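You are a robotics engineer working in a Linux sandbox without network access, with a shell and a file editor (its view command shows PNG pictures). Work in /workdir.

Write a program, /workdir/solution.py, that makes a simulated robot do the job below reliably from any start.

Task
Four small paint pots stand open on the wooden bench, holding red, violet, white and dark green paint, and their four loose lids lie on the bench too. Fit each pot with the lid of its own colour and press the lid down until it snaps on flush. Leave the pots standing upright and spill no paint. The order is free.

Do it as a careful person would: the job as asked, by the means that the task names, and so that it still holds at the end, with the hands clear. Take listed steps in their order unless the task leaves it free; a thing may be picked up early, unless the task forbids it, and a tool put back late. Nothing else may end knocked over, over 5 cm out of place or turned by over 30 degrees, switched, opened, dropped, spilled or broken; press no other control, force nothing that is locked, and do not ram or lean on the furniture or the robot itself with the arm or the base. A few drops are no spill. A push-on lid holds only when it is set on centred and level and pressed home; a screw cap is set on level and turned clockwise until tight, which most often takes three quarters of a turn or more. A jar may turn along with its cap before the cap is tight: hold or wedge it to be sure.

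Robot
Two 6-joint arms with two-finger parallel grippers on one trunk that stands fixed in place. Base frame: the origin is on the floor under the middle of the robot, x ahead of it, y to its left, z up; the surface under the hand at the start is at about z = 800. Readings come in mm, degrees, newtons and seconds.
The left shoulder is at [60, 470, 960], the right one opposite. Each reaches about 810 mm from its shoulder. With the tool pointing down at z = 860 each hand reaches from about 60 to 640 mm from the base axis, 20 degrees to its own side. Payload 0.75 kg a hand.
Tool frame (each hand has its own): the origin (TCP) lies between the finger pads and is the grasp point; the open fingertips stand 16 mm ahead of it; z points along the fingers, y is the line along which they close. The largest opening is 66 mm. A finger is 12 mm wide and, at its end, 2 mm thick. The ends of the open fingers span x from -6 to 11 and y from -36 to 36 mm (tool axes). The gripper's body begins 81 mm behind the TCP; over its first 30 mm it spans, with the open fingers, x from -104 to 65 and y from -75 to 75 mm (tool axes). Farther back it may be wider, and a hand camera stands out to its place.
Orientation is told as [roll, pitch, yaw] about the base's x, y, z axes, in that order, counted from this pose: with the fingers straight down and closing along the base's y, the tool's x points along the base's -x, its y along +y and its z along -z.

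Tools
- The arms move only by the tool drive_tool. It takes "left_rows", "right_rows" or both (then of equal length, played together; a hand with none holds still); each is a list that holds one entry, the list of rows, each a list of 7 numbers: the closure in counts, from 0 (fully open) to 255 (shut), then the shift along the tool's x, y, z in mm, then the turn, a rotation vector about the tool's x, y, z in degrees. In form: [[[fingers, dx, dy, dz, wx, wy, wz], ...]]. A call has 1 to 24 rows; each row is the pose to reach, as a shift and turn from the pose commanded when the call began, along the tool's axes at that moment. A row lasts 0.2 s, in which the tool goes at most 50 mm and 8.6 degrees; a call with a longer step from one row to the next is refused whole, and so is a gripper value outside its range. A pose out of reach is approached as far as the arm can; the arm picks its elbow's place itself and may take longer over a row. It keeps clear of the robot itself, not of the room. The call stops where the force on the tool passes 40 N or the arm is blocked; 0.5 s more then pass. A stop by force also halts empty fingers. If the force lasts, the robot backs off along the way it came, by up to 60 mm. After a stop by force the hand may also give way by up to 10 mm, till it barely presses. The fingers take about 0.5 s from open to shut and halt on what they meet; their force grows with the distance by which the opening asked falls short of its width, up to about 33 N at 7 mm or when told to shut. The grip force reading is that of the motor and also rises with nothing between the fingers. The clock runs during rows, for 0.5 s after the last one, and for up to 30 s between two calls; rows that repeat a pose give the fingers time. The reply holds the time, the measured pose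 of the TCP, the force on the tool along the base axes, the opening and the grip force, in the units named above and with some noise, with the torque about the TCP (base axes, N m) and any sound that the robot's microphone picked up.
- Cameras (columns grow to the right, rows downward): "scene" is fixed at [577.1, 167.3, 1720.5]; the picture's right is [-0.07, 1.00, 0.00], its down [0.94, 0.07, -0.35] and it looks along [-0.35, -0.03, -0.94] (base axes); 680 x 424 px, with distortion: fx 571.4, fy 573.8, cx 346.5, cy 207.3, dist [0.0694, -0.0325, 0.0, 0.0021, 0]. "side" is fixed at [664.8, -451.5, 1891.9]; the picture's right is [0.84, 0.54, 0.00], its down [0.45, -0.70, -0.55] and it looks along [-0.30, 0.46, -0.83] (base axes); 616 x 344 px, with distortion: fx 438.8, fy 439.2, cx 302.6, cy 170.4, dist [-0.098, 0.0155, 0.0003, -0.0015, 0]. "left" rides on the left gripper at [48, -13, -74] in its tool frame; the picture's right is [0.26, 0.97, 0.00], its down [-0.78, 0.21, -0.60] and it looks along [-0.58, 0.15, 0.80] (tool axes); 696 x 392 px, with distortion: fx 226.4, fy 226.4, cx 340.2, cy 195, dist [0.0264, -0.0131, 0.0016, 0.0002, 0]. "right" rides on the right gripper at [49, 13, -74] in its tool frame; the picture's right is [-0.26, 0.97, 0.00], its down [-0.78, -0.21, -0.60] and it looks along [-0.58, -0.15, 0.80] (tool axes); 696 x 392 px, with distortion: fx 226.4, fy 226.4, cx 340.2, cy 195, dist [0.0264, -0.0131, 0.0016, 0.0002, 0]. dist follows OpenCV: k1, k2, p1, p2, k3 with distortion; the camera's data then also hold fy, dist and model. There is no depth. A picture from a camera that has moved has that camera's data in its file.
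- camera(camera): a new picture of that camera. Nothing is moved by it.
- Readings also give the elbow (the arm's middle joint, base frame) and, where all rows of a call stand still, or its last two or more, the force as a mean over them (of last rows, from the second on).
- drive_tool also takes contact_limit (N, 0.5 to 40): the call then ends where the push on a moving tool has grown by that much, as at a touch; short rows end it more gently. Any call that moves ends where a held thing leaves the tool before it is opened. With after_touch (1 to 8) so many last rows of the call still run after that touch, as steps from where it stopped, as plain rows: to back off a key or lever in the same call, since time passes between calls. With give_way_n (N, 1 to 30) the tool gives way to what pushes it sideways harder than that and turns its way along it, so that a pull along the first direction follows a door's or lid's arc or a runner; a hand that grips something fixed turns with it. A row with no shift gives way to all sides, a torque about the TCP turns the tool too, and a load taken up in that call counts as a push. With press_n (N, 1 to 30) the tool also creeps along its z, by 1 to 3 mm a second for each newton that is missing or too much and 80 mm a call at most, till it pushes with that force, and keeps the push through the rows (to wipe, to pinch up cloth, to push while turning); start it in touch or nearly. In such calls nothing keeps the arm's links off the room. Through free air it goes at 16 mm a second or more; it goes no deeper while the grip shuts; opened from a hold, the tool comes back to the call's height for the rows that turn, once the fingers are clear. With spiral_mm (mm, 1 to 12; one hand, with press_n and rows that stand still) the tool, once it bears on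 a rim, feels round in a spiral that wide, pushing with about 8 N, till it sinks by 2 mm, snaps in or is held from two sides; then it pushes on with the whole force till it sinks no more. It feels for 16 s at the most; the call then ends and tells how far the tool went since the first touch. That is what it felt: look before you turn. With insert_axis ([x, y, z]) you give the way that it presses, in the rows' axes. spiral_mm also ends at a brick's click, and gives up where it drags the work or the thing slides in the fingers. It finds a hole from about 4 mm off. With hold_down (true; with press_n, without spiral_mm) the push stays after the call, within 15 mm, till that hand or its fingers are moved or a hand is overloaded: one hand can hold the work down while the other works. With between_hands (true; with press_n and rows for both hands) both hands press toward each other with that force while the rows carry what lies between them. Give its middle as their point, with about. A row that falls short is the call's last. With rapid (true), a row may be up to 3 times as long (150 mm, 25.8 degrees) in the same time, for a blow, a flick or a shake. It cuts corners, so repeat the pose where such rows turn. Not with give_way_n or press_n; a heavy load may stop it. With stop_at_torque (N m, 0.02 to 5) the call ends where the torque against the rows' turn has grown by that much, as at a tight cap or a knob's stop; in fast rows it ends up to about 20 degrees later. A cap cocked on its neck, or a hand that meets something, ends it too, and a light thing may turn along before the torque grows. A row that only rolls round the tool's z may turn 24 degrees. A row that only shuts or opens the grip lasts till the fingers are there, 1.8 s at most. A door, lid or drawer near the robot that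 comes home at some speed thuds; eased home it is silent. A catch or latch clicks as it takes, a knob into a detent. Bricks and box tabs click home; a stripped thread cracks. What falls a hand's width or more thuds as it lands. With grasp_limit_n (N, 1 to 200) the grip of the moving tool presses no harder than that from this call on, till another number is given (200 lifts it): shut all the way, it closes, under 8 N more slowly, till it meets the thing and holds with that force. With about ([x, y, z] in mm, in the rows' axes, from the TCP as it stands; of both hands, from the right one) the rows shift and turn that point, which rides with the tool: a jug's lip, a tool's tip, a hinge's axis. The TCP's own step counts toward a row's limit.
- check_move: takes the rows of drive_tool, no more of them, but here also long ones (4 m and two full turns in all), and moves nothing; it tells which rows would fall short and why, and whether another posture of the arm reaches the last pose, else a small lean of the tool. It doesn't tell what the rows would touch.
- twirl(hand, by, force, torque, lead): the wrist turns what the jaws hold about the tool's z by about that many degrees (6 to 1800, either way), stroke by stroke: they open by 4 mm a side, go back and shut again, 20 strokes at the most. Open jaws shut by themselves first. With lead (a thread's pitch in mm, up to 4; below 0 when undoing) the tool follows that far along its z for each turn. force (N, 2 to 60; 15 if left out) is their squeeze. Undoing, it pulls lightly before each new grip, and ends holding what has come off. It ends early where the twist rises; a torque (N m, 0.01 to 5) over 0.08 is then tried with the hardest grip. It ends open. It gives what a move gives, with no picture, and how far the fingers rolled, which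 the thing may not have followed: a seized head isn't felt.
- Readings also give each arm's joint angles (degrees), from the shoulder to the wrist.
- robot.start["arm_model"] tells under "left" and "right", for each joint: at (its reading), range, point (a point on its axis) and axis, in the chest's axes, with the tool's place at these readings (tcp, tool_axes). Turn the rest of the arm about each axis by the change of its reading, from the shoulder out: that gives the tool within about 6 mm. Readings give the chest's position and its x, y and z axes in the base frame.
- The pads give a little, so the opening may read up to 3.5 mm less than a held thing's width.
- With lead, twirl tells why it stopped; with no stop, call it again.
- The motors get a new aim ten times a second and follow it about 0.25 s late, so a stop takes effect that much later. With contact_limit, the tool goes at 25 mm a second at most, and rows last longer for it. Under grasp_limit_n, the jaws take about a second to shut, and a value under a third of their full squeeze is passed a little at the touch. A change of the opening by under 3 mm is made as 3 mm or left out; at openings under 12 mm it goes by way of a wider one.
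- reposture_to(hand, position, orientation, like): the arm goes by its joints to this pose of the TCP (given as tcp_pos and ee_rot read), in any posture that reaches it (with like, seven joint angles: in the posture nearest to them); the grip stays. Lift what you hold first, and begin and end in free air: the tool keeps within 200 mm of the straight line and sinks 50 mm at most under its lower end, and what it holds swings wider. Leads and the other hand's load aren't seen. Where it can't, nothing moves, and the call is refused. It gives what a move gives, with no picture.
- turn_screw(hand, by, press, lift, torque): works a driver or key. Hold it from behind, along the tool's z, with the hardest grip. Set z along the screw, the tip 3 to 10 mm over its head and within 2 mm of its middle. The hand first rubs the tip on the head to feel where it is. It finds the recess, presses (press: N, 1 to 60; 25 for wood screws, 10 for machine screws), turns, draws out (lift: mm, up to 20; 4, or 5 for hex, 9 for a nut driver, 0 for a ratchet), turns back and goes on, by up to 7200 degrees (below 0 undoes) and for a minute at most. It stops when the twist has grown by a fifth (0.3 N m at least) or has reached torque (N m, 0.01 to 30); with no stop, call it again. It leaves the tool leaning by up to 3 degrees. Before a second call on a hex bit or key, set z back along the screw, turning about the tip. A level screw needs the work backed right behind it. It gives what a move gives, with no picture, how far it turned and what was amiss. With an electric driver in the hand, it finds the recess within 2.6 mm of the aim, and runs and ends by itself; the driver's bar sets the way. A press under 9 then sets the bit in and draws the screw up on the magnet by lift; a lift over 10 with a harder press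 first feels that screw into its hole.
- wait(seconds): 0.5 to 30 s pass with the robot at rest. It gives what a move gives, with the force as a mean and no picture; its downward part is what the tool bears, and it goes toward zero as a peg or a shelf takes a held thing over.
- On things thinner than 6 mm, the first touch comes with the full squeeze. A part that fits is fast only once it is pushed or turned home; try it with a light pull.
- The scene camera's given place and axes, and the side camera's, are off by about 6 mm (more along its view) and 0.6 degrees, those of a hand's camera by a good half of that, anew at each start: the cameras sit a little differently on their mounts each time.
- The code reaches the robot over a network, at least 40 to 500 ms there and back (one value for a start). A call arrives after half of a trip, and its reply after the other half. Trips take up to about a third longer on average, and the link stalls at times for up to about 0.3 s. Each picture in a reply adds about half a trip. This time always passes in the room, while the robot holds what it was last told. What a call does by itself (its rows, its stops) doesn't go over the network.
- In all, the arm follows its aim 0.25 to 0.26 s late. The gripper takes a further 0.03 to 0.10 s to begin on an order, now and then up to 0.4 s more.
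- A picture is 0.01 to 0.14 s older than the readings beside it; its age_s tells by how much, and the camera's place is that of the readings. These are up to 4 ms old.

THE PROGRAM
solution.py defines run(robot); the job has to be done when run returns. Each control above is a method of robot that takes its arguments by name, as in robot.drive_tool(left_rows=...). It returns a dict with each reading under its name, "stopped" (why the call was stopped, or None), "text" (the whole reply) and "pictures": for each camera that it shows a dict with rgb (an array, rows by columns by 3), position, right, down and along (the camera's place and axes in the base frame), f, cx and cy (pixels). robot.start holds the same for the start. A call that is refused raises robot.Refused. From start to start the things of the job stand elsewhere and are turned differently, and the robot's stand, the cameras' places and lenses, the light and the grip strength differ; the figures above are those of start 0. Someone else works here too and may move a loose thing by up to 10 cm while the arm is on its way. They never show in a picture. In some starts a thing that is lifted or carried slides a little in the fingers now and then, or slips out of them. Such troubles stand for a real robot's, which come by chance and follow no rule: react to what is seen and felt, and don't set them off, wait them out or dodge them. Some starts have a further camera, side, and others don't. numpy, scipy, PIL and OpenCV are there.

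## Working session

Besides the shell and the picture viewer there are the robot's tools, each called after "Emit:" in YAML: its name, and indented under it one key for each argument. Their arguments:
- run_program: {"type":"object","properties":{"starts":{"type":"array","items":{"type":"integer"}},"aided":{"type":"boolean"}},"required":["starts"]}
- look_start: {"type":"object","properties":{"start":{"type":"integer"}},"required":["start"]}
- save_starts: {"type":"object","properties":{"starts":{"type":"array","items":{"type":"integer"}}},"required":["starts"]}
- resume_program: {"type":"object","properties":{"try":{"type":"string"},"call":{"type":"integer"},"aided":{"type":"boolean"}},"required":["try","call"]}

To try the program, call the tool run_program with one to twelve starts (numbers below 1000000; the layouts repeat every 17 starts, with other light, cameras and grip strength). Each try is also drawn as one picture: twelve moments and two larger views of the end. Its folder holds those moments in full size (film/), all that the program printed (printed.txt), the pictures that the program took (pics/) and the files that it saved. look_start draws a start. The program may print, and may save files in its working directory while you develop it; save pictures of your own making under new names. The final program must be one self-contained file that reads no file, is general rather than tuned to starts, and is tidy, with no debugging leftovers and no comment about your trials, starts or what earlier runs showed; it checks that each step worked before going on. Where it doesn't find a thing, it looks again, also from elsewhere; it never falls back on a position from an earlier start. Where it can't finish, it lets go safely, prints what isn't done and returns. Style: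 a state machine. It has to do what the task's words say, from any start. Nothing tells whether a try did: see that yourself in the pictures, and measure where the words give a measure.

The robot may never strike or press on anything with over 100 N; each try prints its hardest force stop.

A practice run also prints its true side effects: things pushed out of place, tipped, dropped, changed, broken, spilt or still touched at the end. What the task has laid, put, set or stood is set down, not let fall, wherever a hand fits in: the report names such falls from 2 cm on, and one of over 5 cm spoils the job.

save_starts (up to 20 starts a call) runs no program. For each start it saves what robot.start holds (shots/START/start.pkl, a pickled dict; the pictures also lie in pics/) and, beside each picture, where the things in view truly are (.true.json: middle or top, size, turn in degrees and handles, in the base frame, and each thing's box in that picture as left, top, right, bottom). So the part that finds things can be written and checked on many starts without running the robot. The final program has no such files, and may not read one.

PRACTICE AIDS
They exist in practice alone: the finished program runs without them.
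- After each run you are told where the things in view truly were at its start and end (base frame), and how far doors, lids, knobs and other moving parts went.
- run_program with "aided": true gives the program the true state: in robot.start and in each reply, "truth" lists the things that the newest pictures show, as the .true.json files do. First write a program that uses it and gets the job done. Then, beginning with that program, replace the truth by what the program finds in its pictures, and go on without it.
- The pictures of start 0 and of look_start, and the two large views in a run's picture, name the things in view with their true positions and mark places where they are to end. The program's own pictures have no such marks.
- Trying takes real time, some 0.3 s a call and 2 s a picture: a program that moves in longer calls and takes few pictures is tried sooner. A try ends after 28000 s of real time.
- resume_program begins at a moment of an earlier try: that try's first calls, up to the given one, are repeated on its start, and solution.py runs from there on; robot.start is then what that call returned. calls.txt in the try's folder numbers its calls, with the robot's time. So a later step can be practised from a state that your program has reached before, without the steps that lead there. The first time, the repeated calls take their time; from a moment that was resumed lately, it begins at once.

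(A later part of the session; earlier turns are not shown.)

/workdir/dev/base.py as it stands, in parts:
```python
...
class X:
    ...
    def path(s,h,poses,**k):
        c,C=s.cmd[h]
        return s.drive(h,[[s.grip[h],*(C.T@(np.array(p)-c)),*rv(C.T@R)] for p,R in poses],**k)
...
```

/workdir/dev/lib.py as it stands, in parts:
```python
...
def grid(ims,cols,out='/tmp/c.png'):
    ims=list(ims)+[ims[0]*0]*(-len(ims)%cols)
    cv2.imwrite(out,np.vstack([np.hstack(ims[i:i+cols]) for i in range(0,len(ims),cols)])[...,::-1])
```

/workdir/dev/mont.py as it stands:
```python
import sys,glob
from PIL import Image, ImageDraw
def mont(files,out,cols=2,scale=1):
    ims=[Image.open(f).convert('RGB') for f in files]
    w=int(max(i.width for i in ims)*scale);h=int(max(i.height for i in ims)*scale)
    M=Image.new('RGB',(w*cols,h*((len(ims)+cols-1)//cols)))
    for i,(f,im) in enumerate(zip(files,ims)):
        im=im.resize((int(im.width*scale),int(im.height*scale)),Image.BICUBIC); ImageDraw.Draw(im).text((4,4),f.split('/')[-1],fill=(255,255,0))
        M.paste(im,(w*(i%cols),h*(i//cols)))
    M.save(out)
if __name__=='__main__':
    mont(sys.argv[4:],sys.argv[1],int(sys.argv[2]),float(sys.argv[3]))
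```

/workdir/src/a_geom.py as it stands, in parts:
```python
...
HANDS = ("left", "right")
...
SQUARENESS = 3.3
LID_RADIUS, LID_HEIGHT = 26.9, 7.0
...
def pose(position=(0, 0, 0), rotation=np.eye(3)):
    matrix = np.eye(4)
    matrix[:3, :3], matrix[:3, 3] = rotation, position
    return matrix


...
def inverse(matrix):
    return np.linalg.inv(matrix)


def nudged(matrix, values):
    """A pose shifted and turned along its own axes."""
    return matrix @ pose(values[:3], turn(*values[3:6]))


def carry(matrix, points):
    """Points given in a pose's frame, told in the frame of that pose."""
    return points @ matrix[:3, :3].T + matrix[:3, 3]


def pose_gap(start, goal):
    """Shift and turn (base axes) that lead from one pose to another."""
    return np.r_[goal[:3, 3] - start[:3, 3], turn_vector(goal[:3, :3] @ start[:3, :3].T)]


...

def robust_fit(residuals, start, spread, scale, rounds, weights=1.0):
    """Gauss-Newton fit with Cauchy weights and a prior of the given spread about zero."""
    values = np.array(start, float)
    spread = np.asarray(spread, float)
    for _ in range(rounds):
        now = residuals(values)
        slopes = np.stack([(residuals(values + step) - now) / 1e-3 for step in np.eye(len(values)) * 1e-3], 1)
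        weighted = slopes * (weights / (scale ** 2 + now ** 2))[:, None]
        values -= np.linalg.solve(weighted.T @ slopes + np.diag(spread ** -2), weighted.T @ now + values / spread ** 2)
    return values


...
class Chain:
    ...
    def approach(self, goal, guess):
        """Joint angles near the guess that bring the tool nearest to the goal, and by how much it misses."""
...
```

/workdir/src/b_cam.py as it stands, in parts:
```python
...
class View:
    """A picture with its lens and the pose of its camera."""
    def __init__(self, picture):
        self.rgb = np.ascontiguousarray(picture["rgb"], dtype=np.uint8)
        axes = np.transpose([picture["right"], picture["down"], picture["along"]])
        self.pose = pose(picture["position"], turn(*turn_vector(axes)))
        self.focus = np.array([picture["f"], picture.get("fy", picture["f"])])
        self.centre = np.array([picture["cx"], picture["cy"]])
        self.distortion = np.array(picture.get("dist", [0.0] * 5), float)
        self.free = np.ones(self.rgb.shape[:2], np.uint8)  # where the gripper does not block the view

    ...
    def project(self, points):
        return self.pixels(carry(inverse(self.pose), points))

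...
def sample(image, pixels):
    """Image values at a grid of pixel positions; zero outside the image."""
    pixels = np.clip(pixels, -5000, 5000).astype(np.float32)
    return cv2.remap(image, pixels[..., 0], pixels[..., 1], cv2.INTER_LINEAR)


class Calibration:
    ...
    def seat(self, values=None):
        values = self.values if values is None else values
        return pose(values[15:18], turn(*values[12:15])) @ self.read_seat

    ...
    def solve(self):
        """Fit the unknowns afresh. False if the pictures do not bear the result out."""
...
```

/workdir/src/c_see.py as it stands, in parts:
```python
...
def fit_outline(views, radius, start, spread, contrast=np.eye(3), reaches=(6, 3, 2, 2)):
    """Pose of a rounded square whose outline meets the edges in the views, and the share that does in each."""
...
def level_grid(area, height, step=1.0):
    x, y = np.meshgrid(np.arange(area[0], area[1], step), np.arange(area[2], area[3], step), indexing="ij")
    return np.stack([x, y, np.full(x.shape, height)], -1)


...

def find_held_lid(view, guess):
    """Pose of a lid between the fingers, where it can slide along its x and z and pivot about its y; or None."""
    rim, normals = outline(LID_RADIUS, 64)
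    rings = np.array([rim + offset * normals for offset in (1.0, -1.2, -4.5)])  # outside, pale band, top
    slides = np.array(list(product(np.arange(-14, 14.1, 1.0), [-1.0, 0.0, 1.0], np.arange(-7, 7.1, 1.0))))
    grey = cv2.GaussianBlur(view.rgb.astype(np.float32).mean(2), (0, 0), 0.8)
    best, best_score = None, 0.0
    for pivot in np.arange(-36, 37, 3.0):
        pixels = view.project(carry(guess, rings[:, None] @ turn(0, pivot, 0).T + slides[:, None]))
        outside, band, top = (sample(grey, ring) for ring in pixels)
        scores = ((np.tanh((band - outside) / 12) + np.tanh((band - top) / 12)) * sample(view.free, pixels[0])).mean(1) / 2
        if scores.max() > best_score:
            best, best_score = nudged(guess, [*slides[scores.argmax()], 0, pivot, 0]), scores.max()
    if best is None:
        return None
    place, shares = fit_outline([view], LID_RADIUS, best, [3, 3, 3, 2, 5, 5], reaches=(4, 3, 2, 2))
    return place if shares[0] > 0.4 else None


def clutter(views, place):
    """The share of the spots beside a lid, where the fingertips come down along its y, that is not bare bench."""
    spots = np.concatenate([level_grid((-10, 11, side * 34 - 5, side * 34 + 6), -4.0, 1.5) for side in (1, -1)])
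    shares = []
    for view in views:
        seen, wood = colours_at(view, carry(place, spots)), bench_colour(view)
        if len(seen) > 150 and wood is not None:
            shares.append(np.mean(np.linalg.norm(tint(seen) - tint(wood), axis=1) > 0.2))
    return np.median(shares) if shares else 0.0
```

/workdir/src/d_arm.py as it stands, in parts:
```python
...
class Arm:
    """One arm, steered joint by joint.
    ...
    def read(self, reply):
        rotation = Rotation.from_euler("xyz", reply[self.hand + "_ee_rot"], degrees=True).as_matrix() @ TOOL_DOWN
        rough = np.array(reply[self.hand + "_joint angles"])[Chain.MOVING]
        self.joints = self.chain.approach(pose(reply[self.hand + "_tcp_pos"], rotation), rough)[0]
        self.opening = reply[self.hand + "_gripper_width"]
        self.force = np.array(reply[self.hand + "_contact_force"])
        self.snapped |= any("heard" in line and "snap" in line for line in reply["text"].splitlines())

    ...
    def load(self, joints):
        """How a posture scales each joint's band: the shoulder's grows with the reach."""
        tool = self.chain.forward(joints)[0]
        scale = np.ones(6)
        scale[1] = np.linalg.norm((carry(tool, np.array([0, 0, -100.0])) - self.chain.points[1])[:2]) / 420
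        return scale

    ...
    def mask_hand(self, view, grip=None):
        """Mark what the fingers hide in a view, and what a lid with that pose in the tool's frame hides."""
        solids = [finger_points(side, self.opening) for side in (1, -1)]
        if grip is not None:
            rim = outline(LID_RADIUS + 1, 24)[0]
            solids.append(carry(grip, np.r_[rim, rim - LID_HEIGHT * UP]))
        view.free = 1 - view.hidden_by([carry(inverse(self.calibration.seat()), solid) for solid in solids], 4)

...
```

View /tmp/c.png

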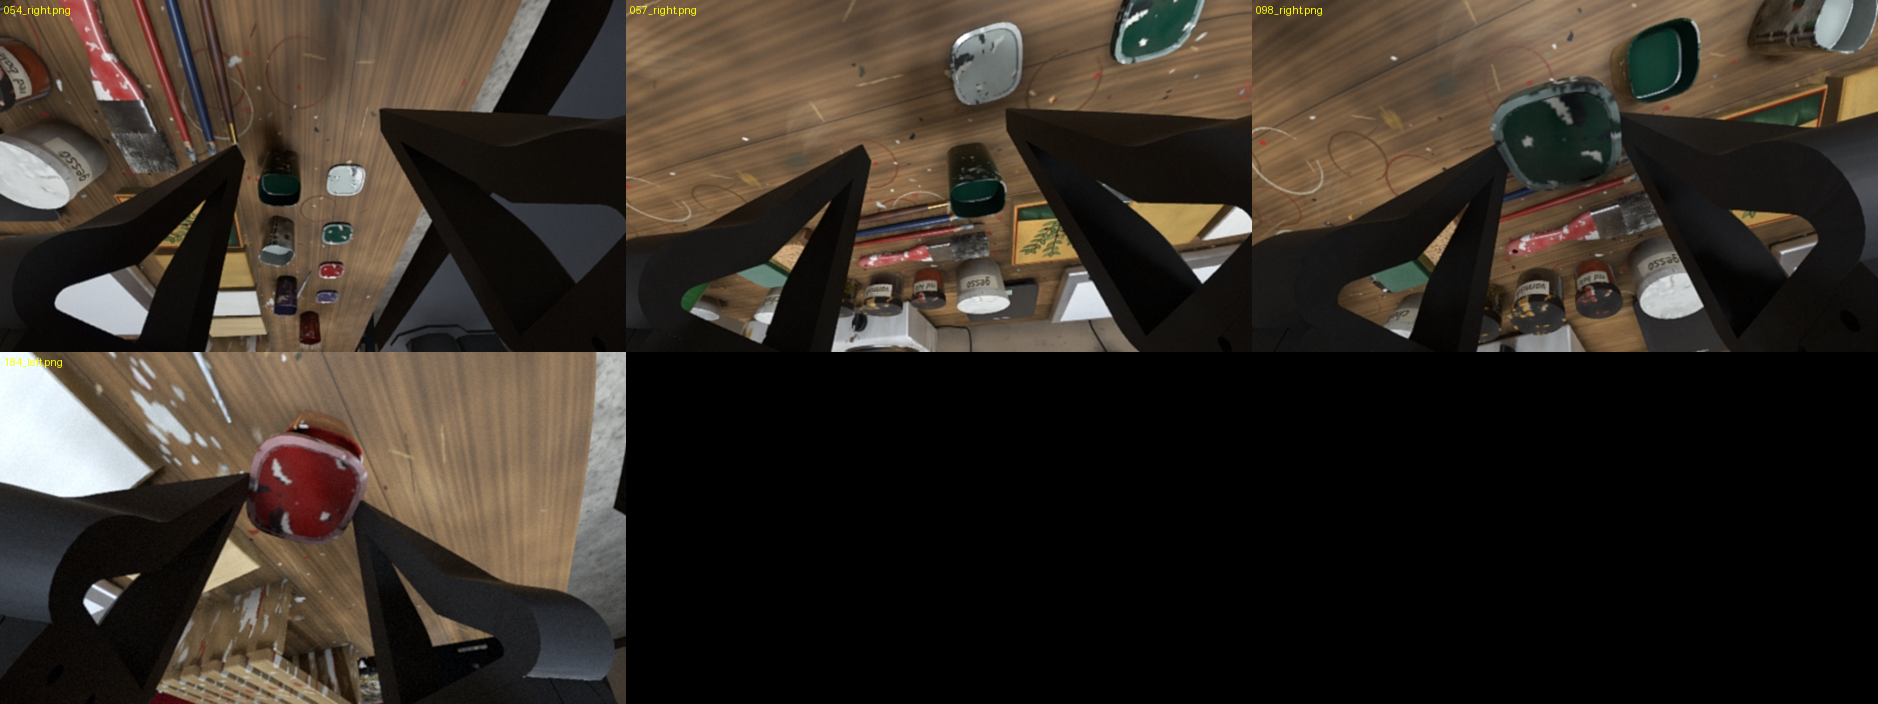

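```bash
cd /workdir/dev; cat >> lib.py <<'E'
import json,os
def mk(d): v=View.__new__(View); v.__dict__=dict(d); return v
def load2(run):
    D=pickle.load(open(f'/workdir/runs/{run}/log2.pkl','rb'))
    cams=[int(l.split()[0]) for l in open(f'/workdir/runs/{run}/calls.txt') if l.split()[-1]=='camera']
    pics=[p for p in sorted(glob.glob(f'/workdir/runs/{run}/pics/*.png'),key=lambda p:int(os.path.basename(p).split('_')[0])) if '/000_' not in p]
    D['pics']=dict(zip(cams,pics)); return D
E
python3 - <<'E'
from lib import *
from mont import mont
D=load2('018_start0'); ns={e['n'] for e in D['log'] if e['kind']=='look'}
f=[p for n,p in D['pics'].items() if n not in ns]; print([n for n in D['pics'] if n not in ns])
mont(f,'/tmp/c.png',3,.9)
E
```

```text
[57, 78, 98, 124, 189, 223, 244, 311, 335, 366, 387, 406]
```

View /tmp/c.png

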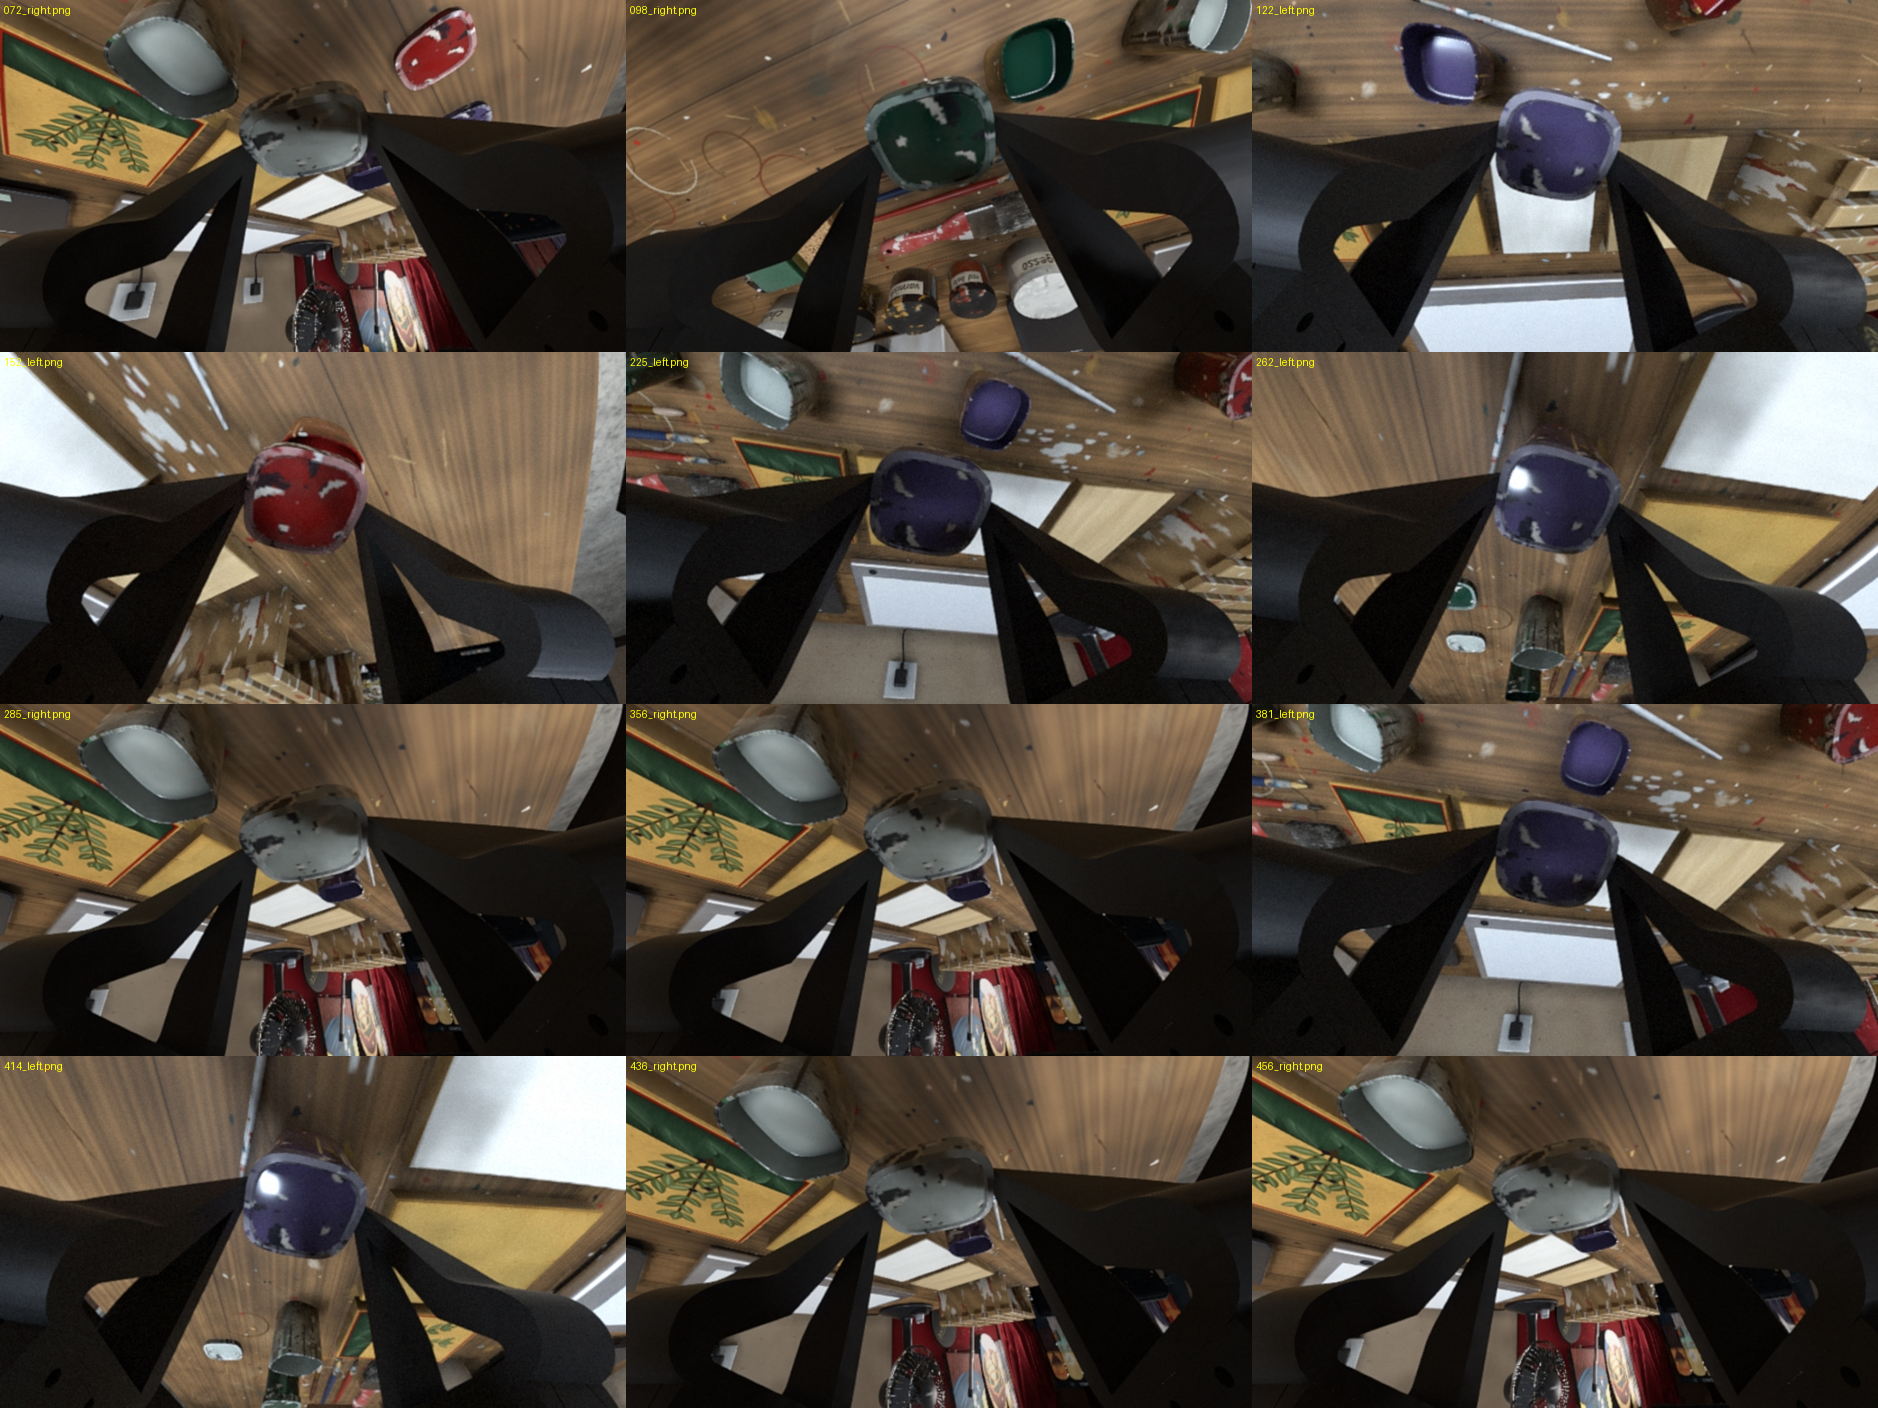

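```bash
cd /workdir; python3 - <<'E'
s=open('src/c_see.py').read()
a=s.index('def find_held_lid'); b=s.index('def clutter')
s=s[:a]+'''class LidFace:
    """The pattern on a lid's top, by which the lid is followed between the fingers in any light."""

    STEP = 0.6

    def __init__(self, view, place):
        self.grid = self.level(LID_RADIUS + 1, LID_RADIUS + 1)
        pattern, seen = self.pattern(view, place, self.grid)
        self.inside = seen & ((np.abs(self.grid / (LID_RADIUS - 1.8)) ** SQUARENESS).sum(-1) < 1)
        self.known = pattern * self.inside[..., None]

    def level(self, reach_x, reach_y):
        x, y = (self.STEP * (np.rint(reach / self.STEP) + 0.5) for reach in (reach_x, reach_y))
        return level_grid((-x + self.STEP / 2, x, -y + self.STEP / 2, y), 0.0, self.STEP)

    @staticmethod
    def pattern(view, place, grid):
        """Slopes of brightness in the plane of a lid, strong ones all alike, and where that plane is seen."""
        pixels = view.project(carry(place, grid))
        slopes = np.stack(np.gradient(cv2.GaussianBlur(np.log(sample(view.grey, pixels) + 8), (0, 0), 1.0)), -1)
        seen = sample(view.free, pixels) > 0
        return slopes / np.sqrt((slopes ** 2).sum(-1, keepdims=True) + 0.04 ** 2) * seen[..., None], seen

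    def search(self, view, guess):
        """The best match among the ways in which a held lid can move: along its x and z and about its y."""
        wide = self.level(LID_RADIUS + 19, LID_RADIUS + 5)
        middle = (np.array(wide.shape[:2]) - self.grid.shape[:2]) / 2
        matches = []
        for depth, pivot in product(np.arange(-8, 9, 2), np.arange(-36, 37, 4)):
            plane = nudged(guess, [0, 0, depth, 0, pivot, 0])
            scores = cv2.matchTemplate(self.pattern(view, plane, wide)[0], self.known, cv2.TM_CCORR)
            shift = (np.unravel_index(scores.argmax(), scores.shape) - middle) * self.STEP
            matches.append((scores.max(), nudged(plane, [*shift, 0, 0, 0, 0])))
        return max(matches, key=lambda match: match[0])[1]

    def fit(self, view, guess):
        """Exact pose near a guess, and how alike the pattern is there (1 at most)."""
        used = self.inside & self.pattern(view, guess, self.grid)[1]
        known = self.known[used].ravel()

        def pattern_at(values):
            return self.pattern(view, nudged(guess, values), self.grid)[0][used].ravel()

        values = robust_fit(lambda v: pattern_at(v) - known, np.zeros(6), [3, 3, 3, 2, 5, 5], 0.3, 10, 0.2, 0.05)
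        found = pattern_at(values)
        return nudged(guess, values), found @ known / (np.linalg.norm(found) * np.linalg.norm(self.known) + 1e-9)

    def find(self, view, guess):
        """Pose of the lid in a view, or None."""
        place, likeness = self.fit(view, guess)
        if likeness < 0.6:
            place, likeness = max((place, likeness), self.fit(view, self.search(view, guess)), key=lambda match: match[1])
        return place if likeness > 0.35 else None


'''+s[b:]
open('src/c_see.py','w').write(s)
s=open('src/a_geom.py').read()
s=s.replace("rounds, weights=1.0):","rounds, weights=1.0, probe=1e-3):").replace("- now) / 1e-3 for step in np.eye(len(values)) * 1e-3]","- now) / probe for step in np.eye(len(values)) * probe]")
open('src/a_geom.py','w').write(s)
s=open('src/b_cam.py').read()
s=s.replace('''        axes = np.transpose([picture''','''        self.grey = self.rgb.astype(np.float32).mean(2)
        axes = np.transpose([picture''')
open('src/b_cam.py','w').write(s)
E
cat > dev/t12.py <<'E'
from lib import *
from PIL import Image
run=sys.argv[1]; D=load2(run); LK={e['n']:e for e in D['log'] if e['kind']=='look'}
class R: start=D['start']
A={h:Arm(R,h) for h in HANDS}; face=None; ims=[]
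for n,p in D['pics'].items():
    h='left' if 'left' in p else 'right'; a=A[h]; e=LK.get(n)
    if e: a.calibration.values=e['values']; a.opening=e['opening']
    if e and e['grip'] is None and e['state']!='grasp': continue
    j=json.load(open(p[:-4]+'.json')); j=j.get('camera',j) if not 'position' in j else j; j['rgb']=np.array(Image.open(p).convert('RGB')); v=View(j)
    v.joints=a.chain.approach(v.pose@inverse(a.calibration.read_seat),e['view']['joints'] if e else last)[0]; last=v.joints
    tool=a.calibration.tool(v.joints); v.pose=tool@a.calibration.seat(); a.mask_hand(v)
    if e and e['grip'] is None:
        P,sh=fit_outline([v],LID_RADIUS,e['goal'],[9,9,.5,.2,.2,9]); face=LidFace(v,P); print('ref',e['colour'],(P-e['goal'])[:3,3],sh); g=None; continue
    if g is None: g=g0=e['grip0']
    t=time.time(); P1,l1=face.fit(v,tool@g); t1=time.time()-t
    P2,l2=face.fit(v,face.search(v,nudged(tool@g,[5,0,3,0,9,0]))); t2=time.time()-t-t1
    P=P1 if l1>l2-.01 else P2; g=inverse(tool)@P; Q,sh=fit_outline([v],LID_RADIUS,P,[3,3,3,2,5,5],reaches=(2,2))
    print('  ',n,f'{l1:.2f} {l2:.2f}',pose_gap(g0,g),'agree',abs(pose_gap(P1,P2)).max().round(1),'outl',pose_gap(g,inverse(tool)@Q)[[0,1,2,4]],f'{t1:.1f} {t2:.1f}')
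E
cd dev; python3 t12.py 018_start0
```

```text
ref white [-0.11  0.28 -0.09] [0.93]
   54 0.71 0.77 [ 0.25  1.08  1.51 -0.04  0.55 -0.13] agree 1.1 outl [-0.29 -0.18 -0.01  0.04] 0.1 1.0
   57 0.55 0.55 [-0.04  1.02  2.07 -0.09  0.39 -0.02] agree 1.9 outl [-0.17 -0.08 -0.03 -0.11] 0.1 1.0
ref dark green [-0.37 -0.11 -0.07] [0.93]
   73 0.84 0.86 [-0.04  0.75  2.07  0.36 -1.55  0.02] agree 1.2 outl [ 0.58  0.09 -1.38  1.65] 0.1 1.1
   76 0.68 0.68 [ 0.32  0.77  1.58  0.45 -0.94 -0.01] agree 0.7 outl [ 0.24  0.07 -0.82  0.77] 0.1 1.1
   78 0.72 0.72 [ 0.37  0.8   1.33  0.16 -0.81 -0.01] agree 1.5 outl [ 0.13  0.06 -0.49  0.53] 0.1 1.1
ref violet [ 0.08  0.   -0.44] [0.9]
   95 0.70 0.70 [ 0.54  0.09 -0.03  0.23 -0.58 -0.01] agree 1.0 outl [ 0.38 -0.24 -0.75  0.48] 0.1 1.2
   98 0.54 0.55 [ 1.04 -0.17 -0.69 -0.43  0.24 -0.13] agree 0.7 outl [-0.07 -0.03 -0.04  0.22] 0.1 1.3
ref red [-0.01  0.02 -0.2 ] [0.78]
   114 0.73 0.74 [-1.19  0.09  0.42  0.37 -2.42  0.27] agree 2.0 outl [ 0.64 -0.02 -1.24  1.87] 0.1 1.3
   117 0.57 0.57 [-0.85  0.06 -0.09  0.39 -1.18  0.39] agree 0.7 outl [ 0.3  -0.04 -0.72  0.76] 0.1 1.1
   119 0.54 0.54 [-0.75 -0.02 -0.24  0.03 -0.46  0.2 ] agree 0.5 outl [ 0.21  0.03 -0.55  0.24] 0.1 1.0
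   121 0.59 0.59 [-0.48 -0.07 -0.71  0.16  0.1   0.17] agree 0.6 outl [ 0.02 -0.05 -0.33 -0.5 ] 0.2 1.0
   124 0.60 0.60 [-0.36 -0.14 -0.97 -0.17  0.09  0.08] agree 0.5 outl [-0.14  0.09  0.12 -0.35] 0.1 1.2
ref red [ 0.67 -0.29 -0.38] [0.78]
   141 0.69 0.69 [-0.13 -0.01 -0.43  0.33 -0.59 -0.17] agree 1.0 outl [ 0.07 -0.09 -0.45  0.64] 0.1 1.1
   145 0.30 0.51 [ 2.3  -0.82 -1.26 -0.07  4.22  0.8 ] agree 4.3 outl [-0.55 -0.02  1.07 -2.32] 0.1 1.1
   147 0.29 0.58 [ 2.21 -0.5   4.09 -0.69  1.53  1.62] agree 4.6 outl [-0.42  0.46  1.07 -1.54] 0.1 1.1
   149 0.57 0.57 [ 2.11 -0.26  4.41 -0.25  1.57  2.21] agree 0.5 outl [-0.26  0.23  0.51 -1.61] 0.1 1.0
   152 0.57 0.57 [ 1.99 -0.17  4.78 -0.18  0.88  2.32] agree 1.2 outl [-0.21  0.16  0.68 -1.15] 0.1 1.1
   165 0.59 0.59 [ 1.86 -0.19  4.91  0.24  0.43  2.44] agree 1.0 outl [ 0.02  0.21  0.26 -0.9 ] 0.1 1.1
ref violet [ 0.18  0.11 -0.09] [0.88]
   184 0.60 0.75 [-1.97 -0.06 -0.61 -0.45  0.16 -0.46] agree 1.3 outl [ 0.04  0.03 -0.2  -0.33] 0.1 1.0
   187 0.58 0.58 [-1.95 -0.03 -0.41 -0.55 -0.4  -0.53] agree 0.2 outl [ 0.   -0.06 -0.26  0.72] 0.1 1.0
   189 0.52 0.52 [-2.02 -0.03 -0.34 -0.89 -0.55 -0.53] agree 0.6 outl [-0.12  0.03  0.03  0.35] 0.1 1.1
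ref violet [-0.    0.19 -0.49] [0.89]
   205 0.74 0.75 [-1.69  0.02  0.65 -0.11 -2.3   0.04] agree 2.8 outl [ 0.65  0.03 -1.26  2.04] 0.1 1.0
   208 0.53 0.57 [-0.33 -0.    0.59 -0.18 -0.5   1.98] agree 1.8 outl [ 0.21 -0.03 -1.07  1.  ] 0.1 1.1
   210 0.55 0.55 [-0.29  0.03  0.13 -0.27 -0.91  2.57] agree 0.7 outl [ 0.04  0.06 -0.27  0.9 ] 0.1 1.1
   212 0.58 0.58 [-0.26  0.05 -0.   -0.15 -0.72  2.81] agree 0.7 outl [ 0.01  0.04 -0.13  0.76] 0.1 1.1
   215 0.56 0.56 [-0.09  0.   -0.11 -0.27  0.12  2.93] agree 0.3 outl [ 0.06 -0.01 -0.47  0.34] 0.1 1.1
   223 0.47 0.47 [-0.07 -0.   -0.4   0.25  0.48  2.98] agree 2.3 outl [-0.11  0.03 -0.04 -0.01] 0.1 1.1
ref white [-0.07  0.03  0.13] [0.94]
   241 0.65 0.79 [-0.13  0.85  2.47  0.09  0.02  0.12] agree 1.8 outl [ 0.08 -0.02 -0.57  0.12] 0.1 1.1
   244 0.57 0.56 [-0.07  0.87  2.45 -0.04  0.01 -0.01] agree 0.4 outl [-0.04 -0.01 -0.33  0.05] 0.1 1.1
ref dark green [-0.31 -0.07  0.35] [0.92]
   260 0.77 0.86 [ 0.97  0.73  2.03 -0.09 -1.66  0.22] agree 2.0 outl [ 0.41  0.15 -1.19  1.64] 0.1 1.0
   263 0.83 0.83 [ 1.39  0.76  1.6   0.07 -3.85  0.36] agree 0.4 outl [ 0.37  0.05 -0.73  0.74] 0.2 1.1
   265 0.80 0.80 [ 1.54  0.78  1.43  0.15 -3.83  0.49] agree 0.9 outl [ 0.24  0.03 -0.58  0.64] 0.1 1.1
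   267 0.80 0.79 [ 1.71  0.8   1.13  0.28 -3.67  0.53] agree 0.7 outl [ 0.08  0.13 -0.44  0.69] 0.1 1.3
   270 0.84 0.83 [ 1.71  0.79  0.78  0.15 -3.65  0.4 ] agree 1.1 outl [ 0.04 -0.02 -0.3   0.52] 0.1 1.2
   279 0.83 0.82 [ 1.74  0.8   0.64  0.31 -3.53  0.3 ] agree 0.4 outl [-0.03  0.03 -0.17  0.54] 0.1 1.2
   284 0.85 0.84 [ 1.75  0.8   0.62  0.27 -3.49  0.27] agree 0.5 outl [-0.02 -0.02 -0.23  0.43] 0.1 1.1
   289 0.83 0.82 [ 1.75  0.8   0.55  0.26 -3.61  0.34] agree 0.7 outl [ 0.01  0.02 -0.2   0.47] 0.1 1.1
ref white [-0.05  0.13 -0.01] [0.94]
   308 0.77 0.77 [-0.24  0.59  1.9  -0.16  0.23 -0.13] agree 3.2 outl [ 0.    0.14 -0.3   0.09] 0.1 1.0
   311 0.55 0.60 [ 0.9   0.79  2.73 -1.28 -2.3  -2.07] agree 1.5 outl [ 0.18 -0.02 -0.49  0.1 ] 0.1 1.1
ref violet [-0.16 -0.06 -0.4 ] [0.93]
   328 0.69 0.71 [-1.86  0.06  0.76  0.25 -2.35 -0.08] agree 2.6 outl [ 0.68 -0.02 -1.23  2.09] 0.1 1.2
   331 0.64 0.64 [-1.3   0.01  0.07  0.55 -1.26 -0.21] agree 0.5 outl [ 0.13 -0.12 -0.52  1.59] 0.1 1.1
   333 0.56 0.56 [-1.27  0.03  0.06  0.71 -0.82 -0.13] agree 0.7 outl [-0.08 -0.01 -0.07  0.58] 0.1 1.1
   335 0.58 0.58 [-1.21 -0.   -0.08  0.61 -0.47 -0.16] agree 0.7 outl [-0.11 -0.03 -0.01  0.21] 0.1 1.1
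ref violet [ 0.1   0.22 -0.56] [0.91]
   351 0.66 0.69 [-1.76  0.03  0.52  0.11 -2.22  0.12] agree 2.6 outl [ 0.51  0.04 -0.79  1.73] 0.1 1.0
   354 0.66 0.67 [-1.37  0.05  0.18  0.2  -1.41 -0.15] agree 0.5 outl [ 0.18 -0.1  -0.52  1.55] 0.1 1.0
   356 0.59 0.59 [-1.28  0.04  0.13  0.58 -0.51 -0.03] agree 0.6 outl [-0.13  0.01 -0.02  0.08] 0.1 1.0
   358 0.63 0.63 [-1.2  -0.01 -0.08  0.61 -0.32 -0.04] agree 0.5 outl [-0.14  0.    0.09 -0.07] 0.1 1.1
   361 0.54 0.55 [-1.08 -0.02 -0.31  0.56  0.25  0.11] agree 0.6 outl [-0.1   0.01 -0.17 -0.31] 0.1 1.1
   366 0.48 0.47 [-1.28  0.   -0.18  0.62  0.15  0.09] agree 1.5 outl [-0.07 -0.08 -0.12  0.33] 0.1 1.1
ref white [ 0.03 -0.1  -0.1 ] [0.93]
   384 0.79 0.80 [ 0.04  0.73  1.45 -0.17  0.23 -0.21] agree 0.1 outl [-0.31 -0.    0.18 -0.1 ] 0.1 1.1
   387 0.58 0.56 [-0.06  0.87  1.79 -0.19  0.07 -0.2 ] agree 2.4 outl [-0.23 -0.03 -0.04 -0.03] 0.1 1.0
ref white [ 0.08 -0.05  0.09] [0.93]
   403 0.76 0.78 [-2.24  0.23  5.19 -0.14 -1.55  0.06] agree 2.7 outl [ 1.18  0.59 -2.54  1.23] 0.1 1.0
   406 0.54 0.55 [-1.74  0.42  4.3  -0.48 -1.05 -0.1 ] agree 1.0 outl [ 1.02  0.35 -2.36  1.12] 0.1 1.1
```

```bash
cd /workdir; python3 - <<'E'
s=open('src/a_geom.py').read()
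s=s.replace("rounds, weights=1.0, probe=1e-3):","rounds, weights=1.0):").replace("- now) / probe for step in np.eye(len(values)) * probe]","- now) / 1e-3 for step in np.eye(len(values)) * 1e-3]")
open('src/a_geom.py','w').write(s)
s=open('src/c_see.py').read()
a=s.index('    def fit(self, view, guess):'); b=s.index('    def find(self, view')
s=s[:a]+'''    def fit(self, view, place):
        """Exact pose near a guess, and how alike the pattern is there (1 at most)."""
        probes = np.diag([0.3, 0.3, 0.5, 1.5, 1.5, 1.0])
        known = self.known[self.inside].ravel()

        def pattern_at(values):
            return self.pattern(view, nudged(place, values), self.grid)[0][self.inside].ravel()

        def likeness(values):
            found = pattern_at(values)
            return found @ known / (np.linalg.norm(found) * np.linalg.norm(known) + 1e-9)

        for _ in range(8):
            slopes = np.transpose([pattern_at(probe) - pattern_at(-probe) for probe in probes]) / 2
            step = probes @ np.linalg.solve(slopes.T @ slopes + np.eye(6), slopes.T @ (known - pattern_at(np.zeros(6))))
            place = nudged(place, max((step * length for length in (0.5, 1, 2, 4)), key=likeness))
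        return place, likeness(np.zeros(6))

'''+s[b:]
open('src/c_see.py','w').write(s)
E
cd dev; sed -i 's/reaches=(2,2))/reaches=(3,2,2,2))/' t12.py; python3 t12.py 018_start0 | head -48
```

```text
ref white [-0.11  0.28 -0.09] [0.93]
   54 0.77 0.77 [-0.19  0.93  2.33  0.02  0.06  0.01] agree 0.1 outl [ 0.14 -0.04 -0.82  0.51] 0.2 1.1
   57 0.55 0.55 [-0.57  0.81  3.12 -0.61 -0.29 -0.11] agree 0.3 outl [ 0.36  0.13 -1.09  0.56] 0.2 1.2
ref dark green [-0.37 -0.11 -0.07] [0.93]
   73 0.86 0.86 [ 0.55  0.89  0.86 -0.02 -0.33 -0.05] agree 0.0 outl [ 0.03  0.   -0.28  0.56] 0.3 1.2
   76 0.68 0.68 [ 0.63  0.91  0.89  0.07 -0.17 -0.08] agree 0.0 outl [-0.05 -0.08 -0.19  0.08] 0.2 1.1
   78 0.72 0.72 [ 0.47  0.78  1.38 -1.45 -0.77  0.03] agree 0.2 outl [ 0.04  0.07 -0.56  0.49] 0.2 1.2
ref violet [ 0.08  0.   -0.44] [0.9]
   95 0.70 0.70 [ 0.52  0.18  0.25  0.73 -1.32  0.15] agree 0.0 outl [ 0.41 -0.32 -1.03  1.21] 0.2 1.2
   98 0.55 0.55 [ 1.37 -0.38 -1.23 -1.25  1.32 -0.61] agree 0.1 outl [-0.39  0.18  0.49 -0.85] 0.2 1.2
ref red [-0.01  0.02 -0.2 ] [0.78]
   114 0.75 0.75 [-0.45 -0.11 -0.97  0.24 -0.71  0.38] agree 0.2 outl [-0.06  0.12  0.04  0.33] 0.2 1.2
   117 0.58 0.58 [-0.22 -0.11 -1.02  0.65  1.63  0.26] agree 0.1 outl [-0.31  0.11  0.17 -1.99] 0.3 1.2
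   119 0.55 0.55 [-0.33 -0.18 -0.96 -0.47  1.11  0.12] agree 0.0 outl [-0.2   0.19  0.16 -1.33] 0.2 1.2
   121 0.60 0.60 [ 0.09 -0.15 -1.37  1.43  2.25  0.28] agree 0.1 outl [-0.44 -0.03  0.35 -2.98] 0.3 1.2
   124 0.60 0.60 [-0.23 -0.16 -1.16  0.14  0.54  0.13] agree 0.0 outl [-0.27  0.12  0.3  -0.77] 0.3 1.2
ref red [ 0.67 -0.29 -0.38] [0.78]
   141 0.69 0.69 [ 0.06 -0.08 -0.8   0.48 -0.21 -0.09] agree 0.0 outl [-0.11 -0.03 -0.15  0.38] 0.2 1.2
   145 0.53 0.54 [ 1.39 -0.28  0.75  2.07  1.76  2.87] agree 0.5 outl [-0.28  0.28  0.4  -1.67] 0.3 1.2
   147 0.59 0.59 [ 1.77 -0.13  5.07  1.28  0.37  2.87] agree 0.1 outl [ 0.01  0.11  0.1  -0.35] 0.2 1.3
   149 0.58 0.58 [ 2.17 -0.26  4.48  2.28  2.53  2.76] agree 0.1 outl [-0.31  0.25  0.4  -2.62] 0.3 1.3
   152 0.57 0.57 [ 1.86 -0.15  5.03  1.17  0.92  2.67] agree 0.1 outl [-0.08  0.14  0.42 -1.18] 0.2 1.3
   165 0.60 0.60 [ 1.81 -0.2   5.02  1.61  0.74  2.72] agree 0.2 outl [ 0.07  0.22  0.16 -1.25] 0.3 1.1
ref violet [ 0.18  0.11 -0.09] [0.88]
   184 0.75 0.75 [-1.91 -0.07 -0.67 -0.15 -0.04 -0.49] agree 0.2 outl [-0.02  0.04 -0.14 -0.13] 0.3 1.2
   187 0.59 0.58 [-1.92  0.   -0.24  1.22  0.54 -0.31] agree 0.2 outl [-0.03 -0.09 -0.43 -0.2 ] 0.2 1.2
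   189 0.52 0.52 [-1.89 -0.07 -0.53 -0.78 -0.59 -0.45] agree 0.1 outl [-0.25  0.08  0.21  0.39] 0.3 1.2
ref violet [-0.    0.19 -0.49] [0.89]
   205 0.76 0.76 [-0.8  -0.1  -0.87 -0.27  0.31  0.14] agree 0.1 outl [-0.23  0.14  0.24 -0.54] 0.3 1.2
   208 0.58 0.58 [ 0.07 -0.02 -0.34  1.96  1.42  3.1 ] agree 0.1 outl [-0.18 -0.   -0.17 -0.93] 0.2 1.2
   210 0.55 0.55 [ 0.07 -0.   -0.54  0.71  0.12  3.1 ] agree 0.0 outl [-0.31  0.1   0.39 -0.13] 0.3 1.1
   212 0.58 0.58 [-0.02  0.02 -0.35  0.37 -0.12  2.81] agree 0.1 outl [-0.22  0.08  0.21  0.16] 0.2 1.2
   215 0.57 0.57 [ 0.27 -0.07 -0.32  0.56  2.58  2.8 ] agree 0.1 outl [-0.29  0.07 -0.26 -2.12] 0.3 1.2
   223 0.48 0.48 [ 0.21 -0.05 -0.68  2.24  1.95  3.06] agree 0.5 outl [-0.38  0.08  0.22 -1.51] 0.2 1.2
ref white [-0.07  0.03  0.13] [0.94]
   241 0.80 0.80 [-0.31  0.8   2.81  0.08 -0.24  0.09] agree 0.1 outl [ 0.25  0.03 -0.91  0.38] 0.3 1.1
   244 0.57 0.57 [-0.17  0.86  2.82 -0.17 -0.46 -0.12] agree 0.0 outl [ 0.06  0.   -0.7   0.52] 0.2 1.2
ref dark green [-0.31 -0.07  0.35] [0.92]
   260 0.86 0.86 [ 1.24  0.78  1.46 -0.08 -1.07  0.2 ] agree 0.0 outl [ 0.14  0.1  -0.64  1.07] 0.3 1.1
   263 0.84 0.84 [ 1.45  0.78  1.65  0.37 -4.36  0.56] agree 0.1 outl [ 0.31  0.04 -0.77  1.25] 0.2 1.2
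   265 0.81 0.81 [ 1.54  0.84  1.51  0.26 -4.05  0.63] agree 0.1 outl [ 0.24 -0.03 -0.65  0.86] 0.3 1.2
   267 0.80 0.80 [ 1.72  0.8   1.24 -0.01 -4.    0.48] agree 0.0 outl [ 0.06  0.12 -0.55  1.03] 0.2 1.2
   270 0.84 0.84 [ 1.79  0.71  0.72 -0.27 -3.84  0.12] agree 0.1 outl [-0.04  0.06 -0.24  0.71] 0.3 1.2
   279 0.83 0.83 [ 1.77  0.71  0.74 -0.09 -4.06  0.09] agree 0.0 outl [-0.06  0.12 -0.27  1.07] 0.2 1.2
   284 0.85 0.85 [ 1.72  0.74  0.78  0.12 -3.81  0.24] agree 0.0 outl [ 0.01  0.04 -0.38  0.76] 0.3 1.2
   289 0.83 0.83 [ 1.74  0.73  0.67  0.14 -4.01  0.33] agree 0.1 outl [ 0.02  0.08 -0.33  0.87] 0.2 1.2
ref white [-0.05  0.13 -0.01] [0.94]
   308 0.79 0.79 [-0.85  0.55  3.14 -0.32 -0.44 -0.12] agree 0.6 outl [ 0.61  0.18 -1.51  0.74] 0.3 1.2
```

```bash
cd /workdir; python3 - <<'E'
s=open('src/c_see.py').read()
a=s.index('    def fit(self, view, place):'); b=s.index('def clutter')
s=s[:a]+'''    def fit(self, view, guess):
        """Exact pose of the outline near a guess, and how alike the pattern is there (1 at most)."""
        place = fit_outline([view], LID_RADIUS, guess, [3, 3, 3, 2, 5, 5], reaches=(4, 3, 3, 2, 2, 2))[0]
        found = self.pattern(view, place, self.grid)[0] * self.inside[..., None]
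        return place, (found * self.known).sum() / (np.linalg.norm(found) * np.linalg.norm(self.known) + 1e-9)

    def find(self, view, guess):
        """Pose of the lid in a view, or None."""
        place, likeness = self.fit(view, guess)
        if likeness < 0.55:
            place, likeness = max((place, likeness), self.fit(view, self.search(view, guess)), key=lambda match: match[1])
        return place if likeness > 0.28 else None


'''+s[b:]
open('src/c_see.py','w').write(s)
s=open('dev/t12.py').read()
s=s.replace(",'outl',pose_gap(g,inverse(tool)@Q)[[0,1,2,4]],f'{t1:.1f} {t2:.1f}')",",sh)")
open('dev/t12.py','w').write(s)
E
cd dev; python3 t12.py 018_start0
```

```text
ref white [-0.11  0.28 -0.09] [0.93]
   54 0.74 0.74 [-0.02  0.91  1.45 -0.16  0.61 -0.15] agree 0.0 [0.6]
   57 0.54 0.54 [-0.21  0.95  2.03 -0.28  0.28 -0.2 ] agree 0.0 [0.56]
ref dark green [-0.37 -0.11 -0.07] [0.93]
   73 0.86 0.86 [0.58 0.89 0.58 0.36 0.23 0.3 ] agree 0.1 [0.57]
   76 0.68 0.67 [ 0.58  0.83  0.7   0.46 -0.08  0.05] agree 0.9 [0.5]
   78 0.71 0.71 [ 0.5   0.86  0.83  0.3  -0.26 -0.17] agree 0.0 [0.52]
ref violet [ 0.08  0.   -0.44] [0.9]
   95 0.69 0.69 [ 0.93 -0.14 -0.78 -0.35 -0.11 -0.25] agree 0.0 [0.63]
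   98 0.54 0.54 [ 0.97 -0.2  -0.73 -0.18  0.46  0.01] agree 0.0 [0.67]
ref red [-0.01  0.02 -0.2 ] [0.78]
   114 0.54 0.74 [-0.54  0.05 -0.84  0.47 -0.51  0.3 ] agree 3.0 [0.52]
   117 0.56 0.56 [-0.54  0.01 -0.84 -0.01 -0.39  0.05] agree 0.0 [0.55]
   119 0.54 0.54 [-0.53  0.01 -0.79  0.   -0.22  0.01] agree 0.0 [0.6]
   121 0.57 0.57 [-0.35 -0.17 -0.95  0.04 -0.88  0.99] agree 0.0 [0.57]
   124 0.60 0.60 [-0.5  -0.03 -0.84 -0.01 -0.25 -0.29] agree 0.0 [0.59]
ref red [ 0.67 -0.29 -0.38] [0.78]
   141 0.69 0.68 [-0.05 -0.12 -0.93 -0.03  0.15 -0.09] agree 0.0 [0.55]
   145 0.14 0.52 [ 1.1  -0.01  1.16  0.09  0.09  2.61] agree 6.4 [0.62]
   147 0.42 0.58 [ 1.78 -0.03  5.16 -0.25  0.03  2.39] agree 5.6 [0.62]
   149 0.55 0.55 [ 1.85 -0.01  4.95  0.23 -0.11  2.14] agree 0.0 [0.62]
   152 0.56 0.56 [ 1.78 -0.01  5.46  0.11 -0.26  2.22] agree 0.0 [0.61]
   165 0.58 0.58 [ 1.88  0.02  5.19  0.09 -0.52  1.92] agree 0.0 [0.62]
ref violet [ 0.18  0.11 -0.09] [0.88]
   184 0.39 0.75 [-1.93 -0.03 -0.83  0.02 -0.15 -0.58] agree 2.9 [0.57]
   187 0.58 0.58 [-1.95 -0.1  -0.67 -0.12  0.34 -0.57] agree 0.0 [0.63]
   189 0.51 0.51 [-2.14  0.01 -0.33  0.21 -0.18 -0.49] agree 0.0 [0.64]
ref violet [-0.    0.19 -0.49] [0.89]
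   205 0.59 0.75 [-1.04  0.05 -0.61 -0.02 -0.26  0.25] agree 3.3 [0.56]
   208 0.57 0.57 [-0.11 -0.03 -0.48 -0.23  0.5   2.82] agree 0.0 [0.64]
   210 0.55 0.55 [-0.24  0.1  -0.15  0.33  0.    3.26] agree 0.0 [0.64]
   212 0.57 0.57 [-0.25  0.09 -0.14  0.37  0.04  3.2 ] agree 0.0 [0.65]
   215 0.54 0.54 [-0.03 -0.   -0.57 -0.25  0.45  2.94] agree 0.0 [0.58]
   223 0.47 0.47 [-0.18  0.02 -0.44  0.51  0.45  3.36] agree 0.0 [0.61]
ref white [-0.07  0.03  0.13] [0.94]
   241 0.77 0.77 [-0.04  0.83  1.86 -0.03  0.16 -0.15] agree 0.0 [0.6]
   244 0.54 0.54 [-0.11  0.87  2.11 -0.16  0.07 -0.22] agree 0.0 [0.6]
ref dark green [-0.31 -0.07  0.35] [0.92]
   260 0.85 0.86 [1.39 0.88 0.82 0.28 0.01 0.34] agree 0.0 [0.61]
   263 0.62 0.83 [ 1.75  0.81  0.89  0.26 -3.13  0.78] agree 3.1 [0.58]
   265 0.80 0.80 [ 1.78  0.81  0.85  0.36 -3.19  0.3 ] agree 0.0 [0.6]
   267 0.79 0.79 [ 1.79  0.93  0.68  0.74 -2.97  0.63] agree 0.0 [0.6]
   270 0.83 0.83 [ 1.75  0.77  0.48  0.35 -3.13  0.83] agree 0.0 [0.61]
   279 0.82 0.82 [ 1.71  0.83  0.47  0.75 -2.99  0.53] agree 0.0 [0.61]
   284 0.83 0.83 [ 1.73  0.78  0.39  0.76 -3.05  0.85] agree 0.0 [0.59]
   289 0.82 0.82 [ 1.76  0.82  0.34  0.82 -3.13  0.67] agree 0.0 [0.6]
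ref white [-0.05  0.13 -0.01] [0.94]
   308 0.76 0.77 [-0.22  0.74  1.57 -0.16  0.33 -0.38] agree 0.1 [0.59]
   311 0.21 0.59 [ 1.08  0.78  2.24 -1.3  -2.19 -2.49] agree 3.5 [0.62]
ref violet [-0.16 -0.06 -0.4 ] [0.93]
   328 0.53 0.71 [-1.18  0.04 -0.47  0.47 -0.25 -0.34] agree 3.2 [0.58]
   331 0.64 0.64 [-1.16 -0.11 -0.46 -0.19  0.34 -0.59] agree 0.0 [0.64]
   333 0.55 0.55 [-1.36  0.01 -0.02  0.3  -0.23 -0.33] agree 0.0 [0.65]
   335 0.57 0.57 [-1.32 -0.03 -0.09  0.18 -0.25 -0.25] agree 0.0 [0.65]
ref violet [ 0.1   0.22 -0.56] [0.91]
   351 0.53 0.68 [-1.25  0.07 -0.26  0.05 -0.5  -0.07] agree 3.4 [0.6]
   354 0.66 0.66 [-1.18 -0.05 -0.34 -0.14  0.14 -0.41] agree 0.0 [0.62]
   356 0.58 0.58 [-1.41  0.05  0.1   0.23 -0.43  0.12] agree 0.0 [0.64]
   358 0.62 0.62 [-1.34  0.    0.01  0.13 -0.4  -0.18] agree 0.0 [0.65]
   361 0.51 0.51 [-1.16 -0.03 -0.5  -0.36 -0.01 -0.59] agree 0.0 [0.62]
   366 0.47 0.47 [-1.36 -0.07 -0.28  0.16  0.45 -0.1 ] agree 0.0 [0.61]
ref white [ 0.03 -0.1  -0.1 ] [0.93]
   384 0.78 0.78 [-0.26  0.73  1.6  -0.24  0.14 -0.49] agree 0.0 [0.61]
   387 0.56 0.56 [-0.29  0.85  1.75 -0.31  0.04 -0.59] agree 0.0 [0.6]
ref white [ 0.08 -0.05  0.09] [0.93]
   403 0.74 0.75 [-0.56  0.69  1.58 -0.33  0.35 -0.42] agree 0.1 [0.59]
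   406 0.51 0.52 [-0.68  0.78  1.85 -0.24  0.12 -0.31] agree 0.0 [0.57]
```

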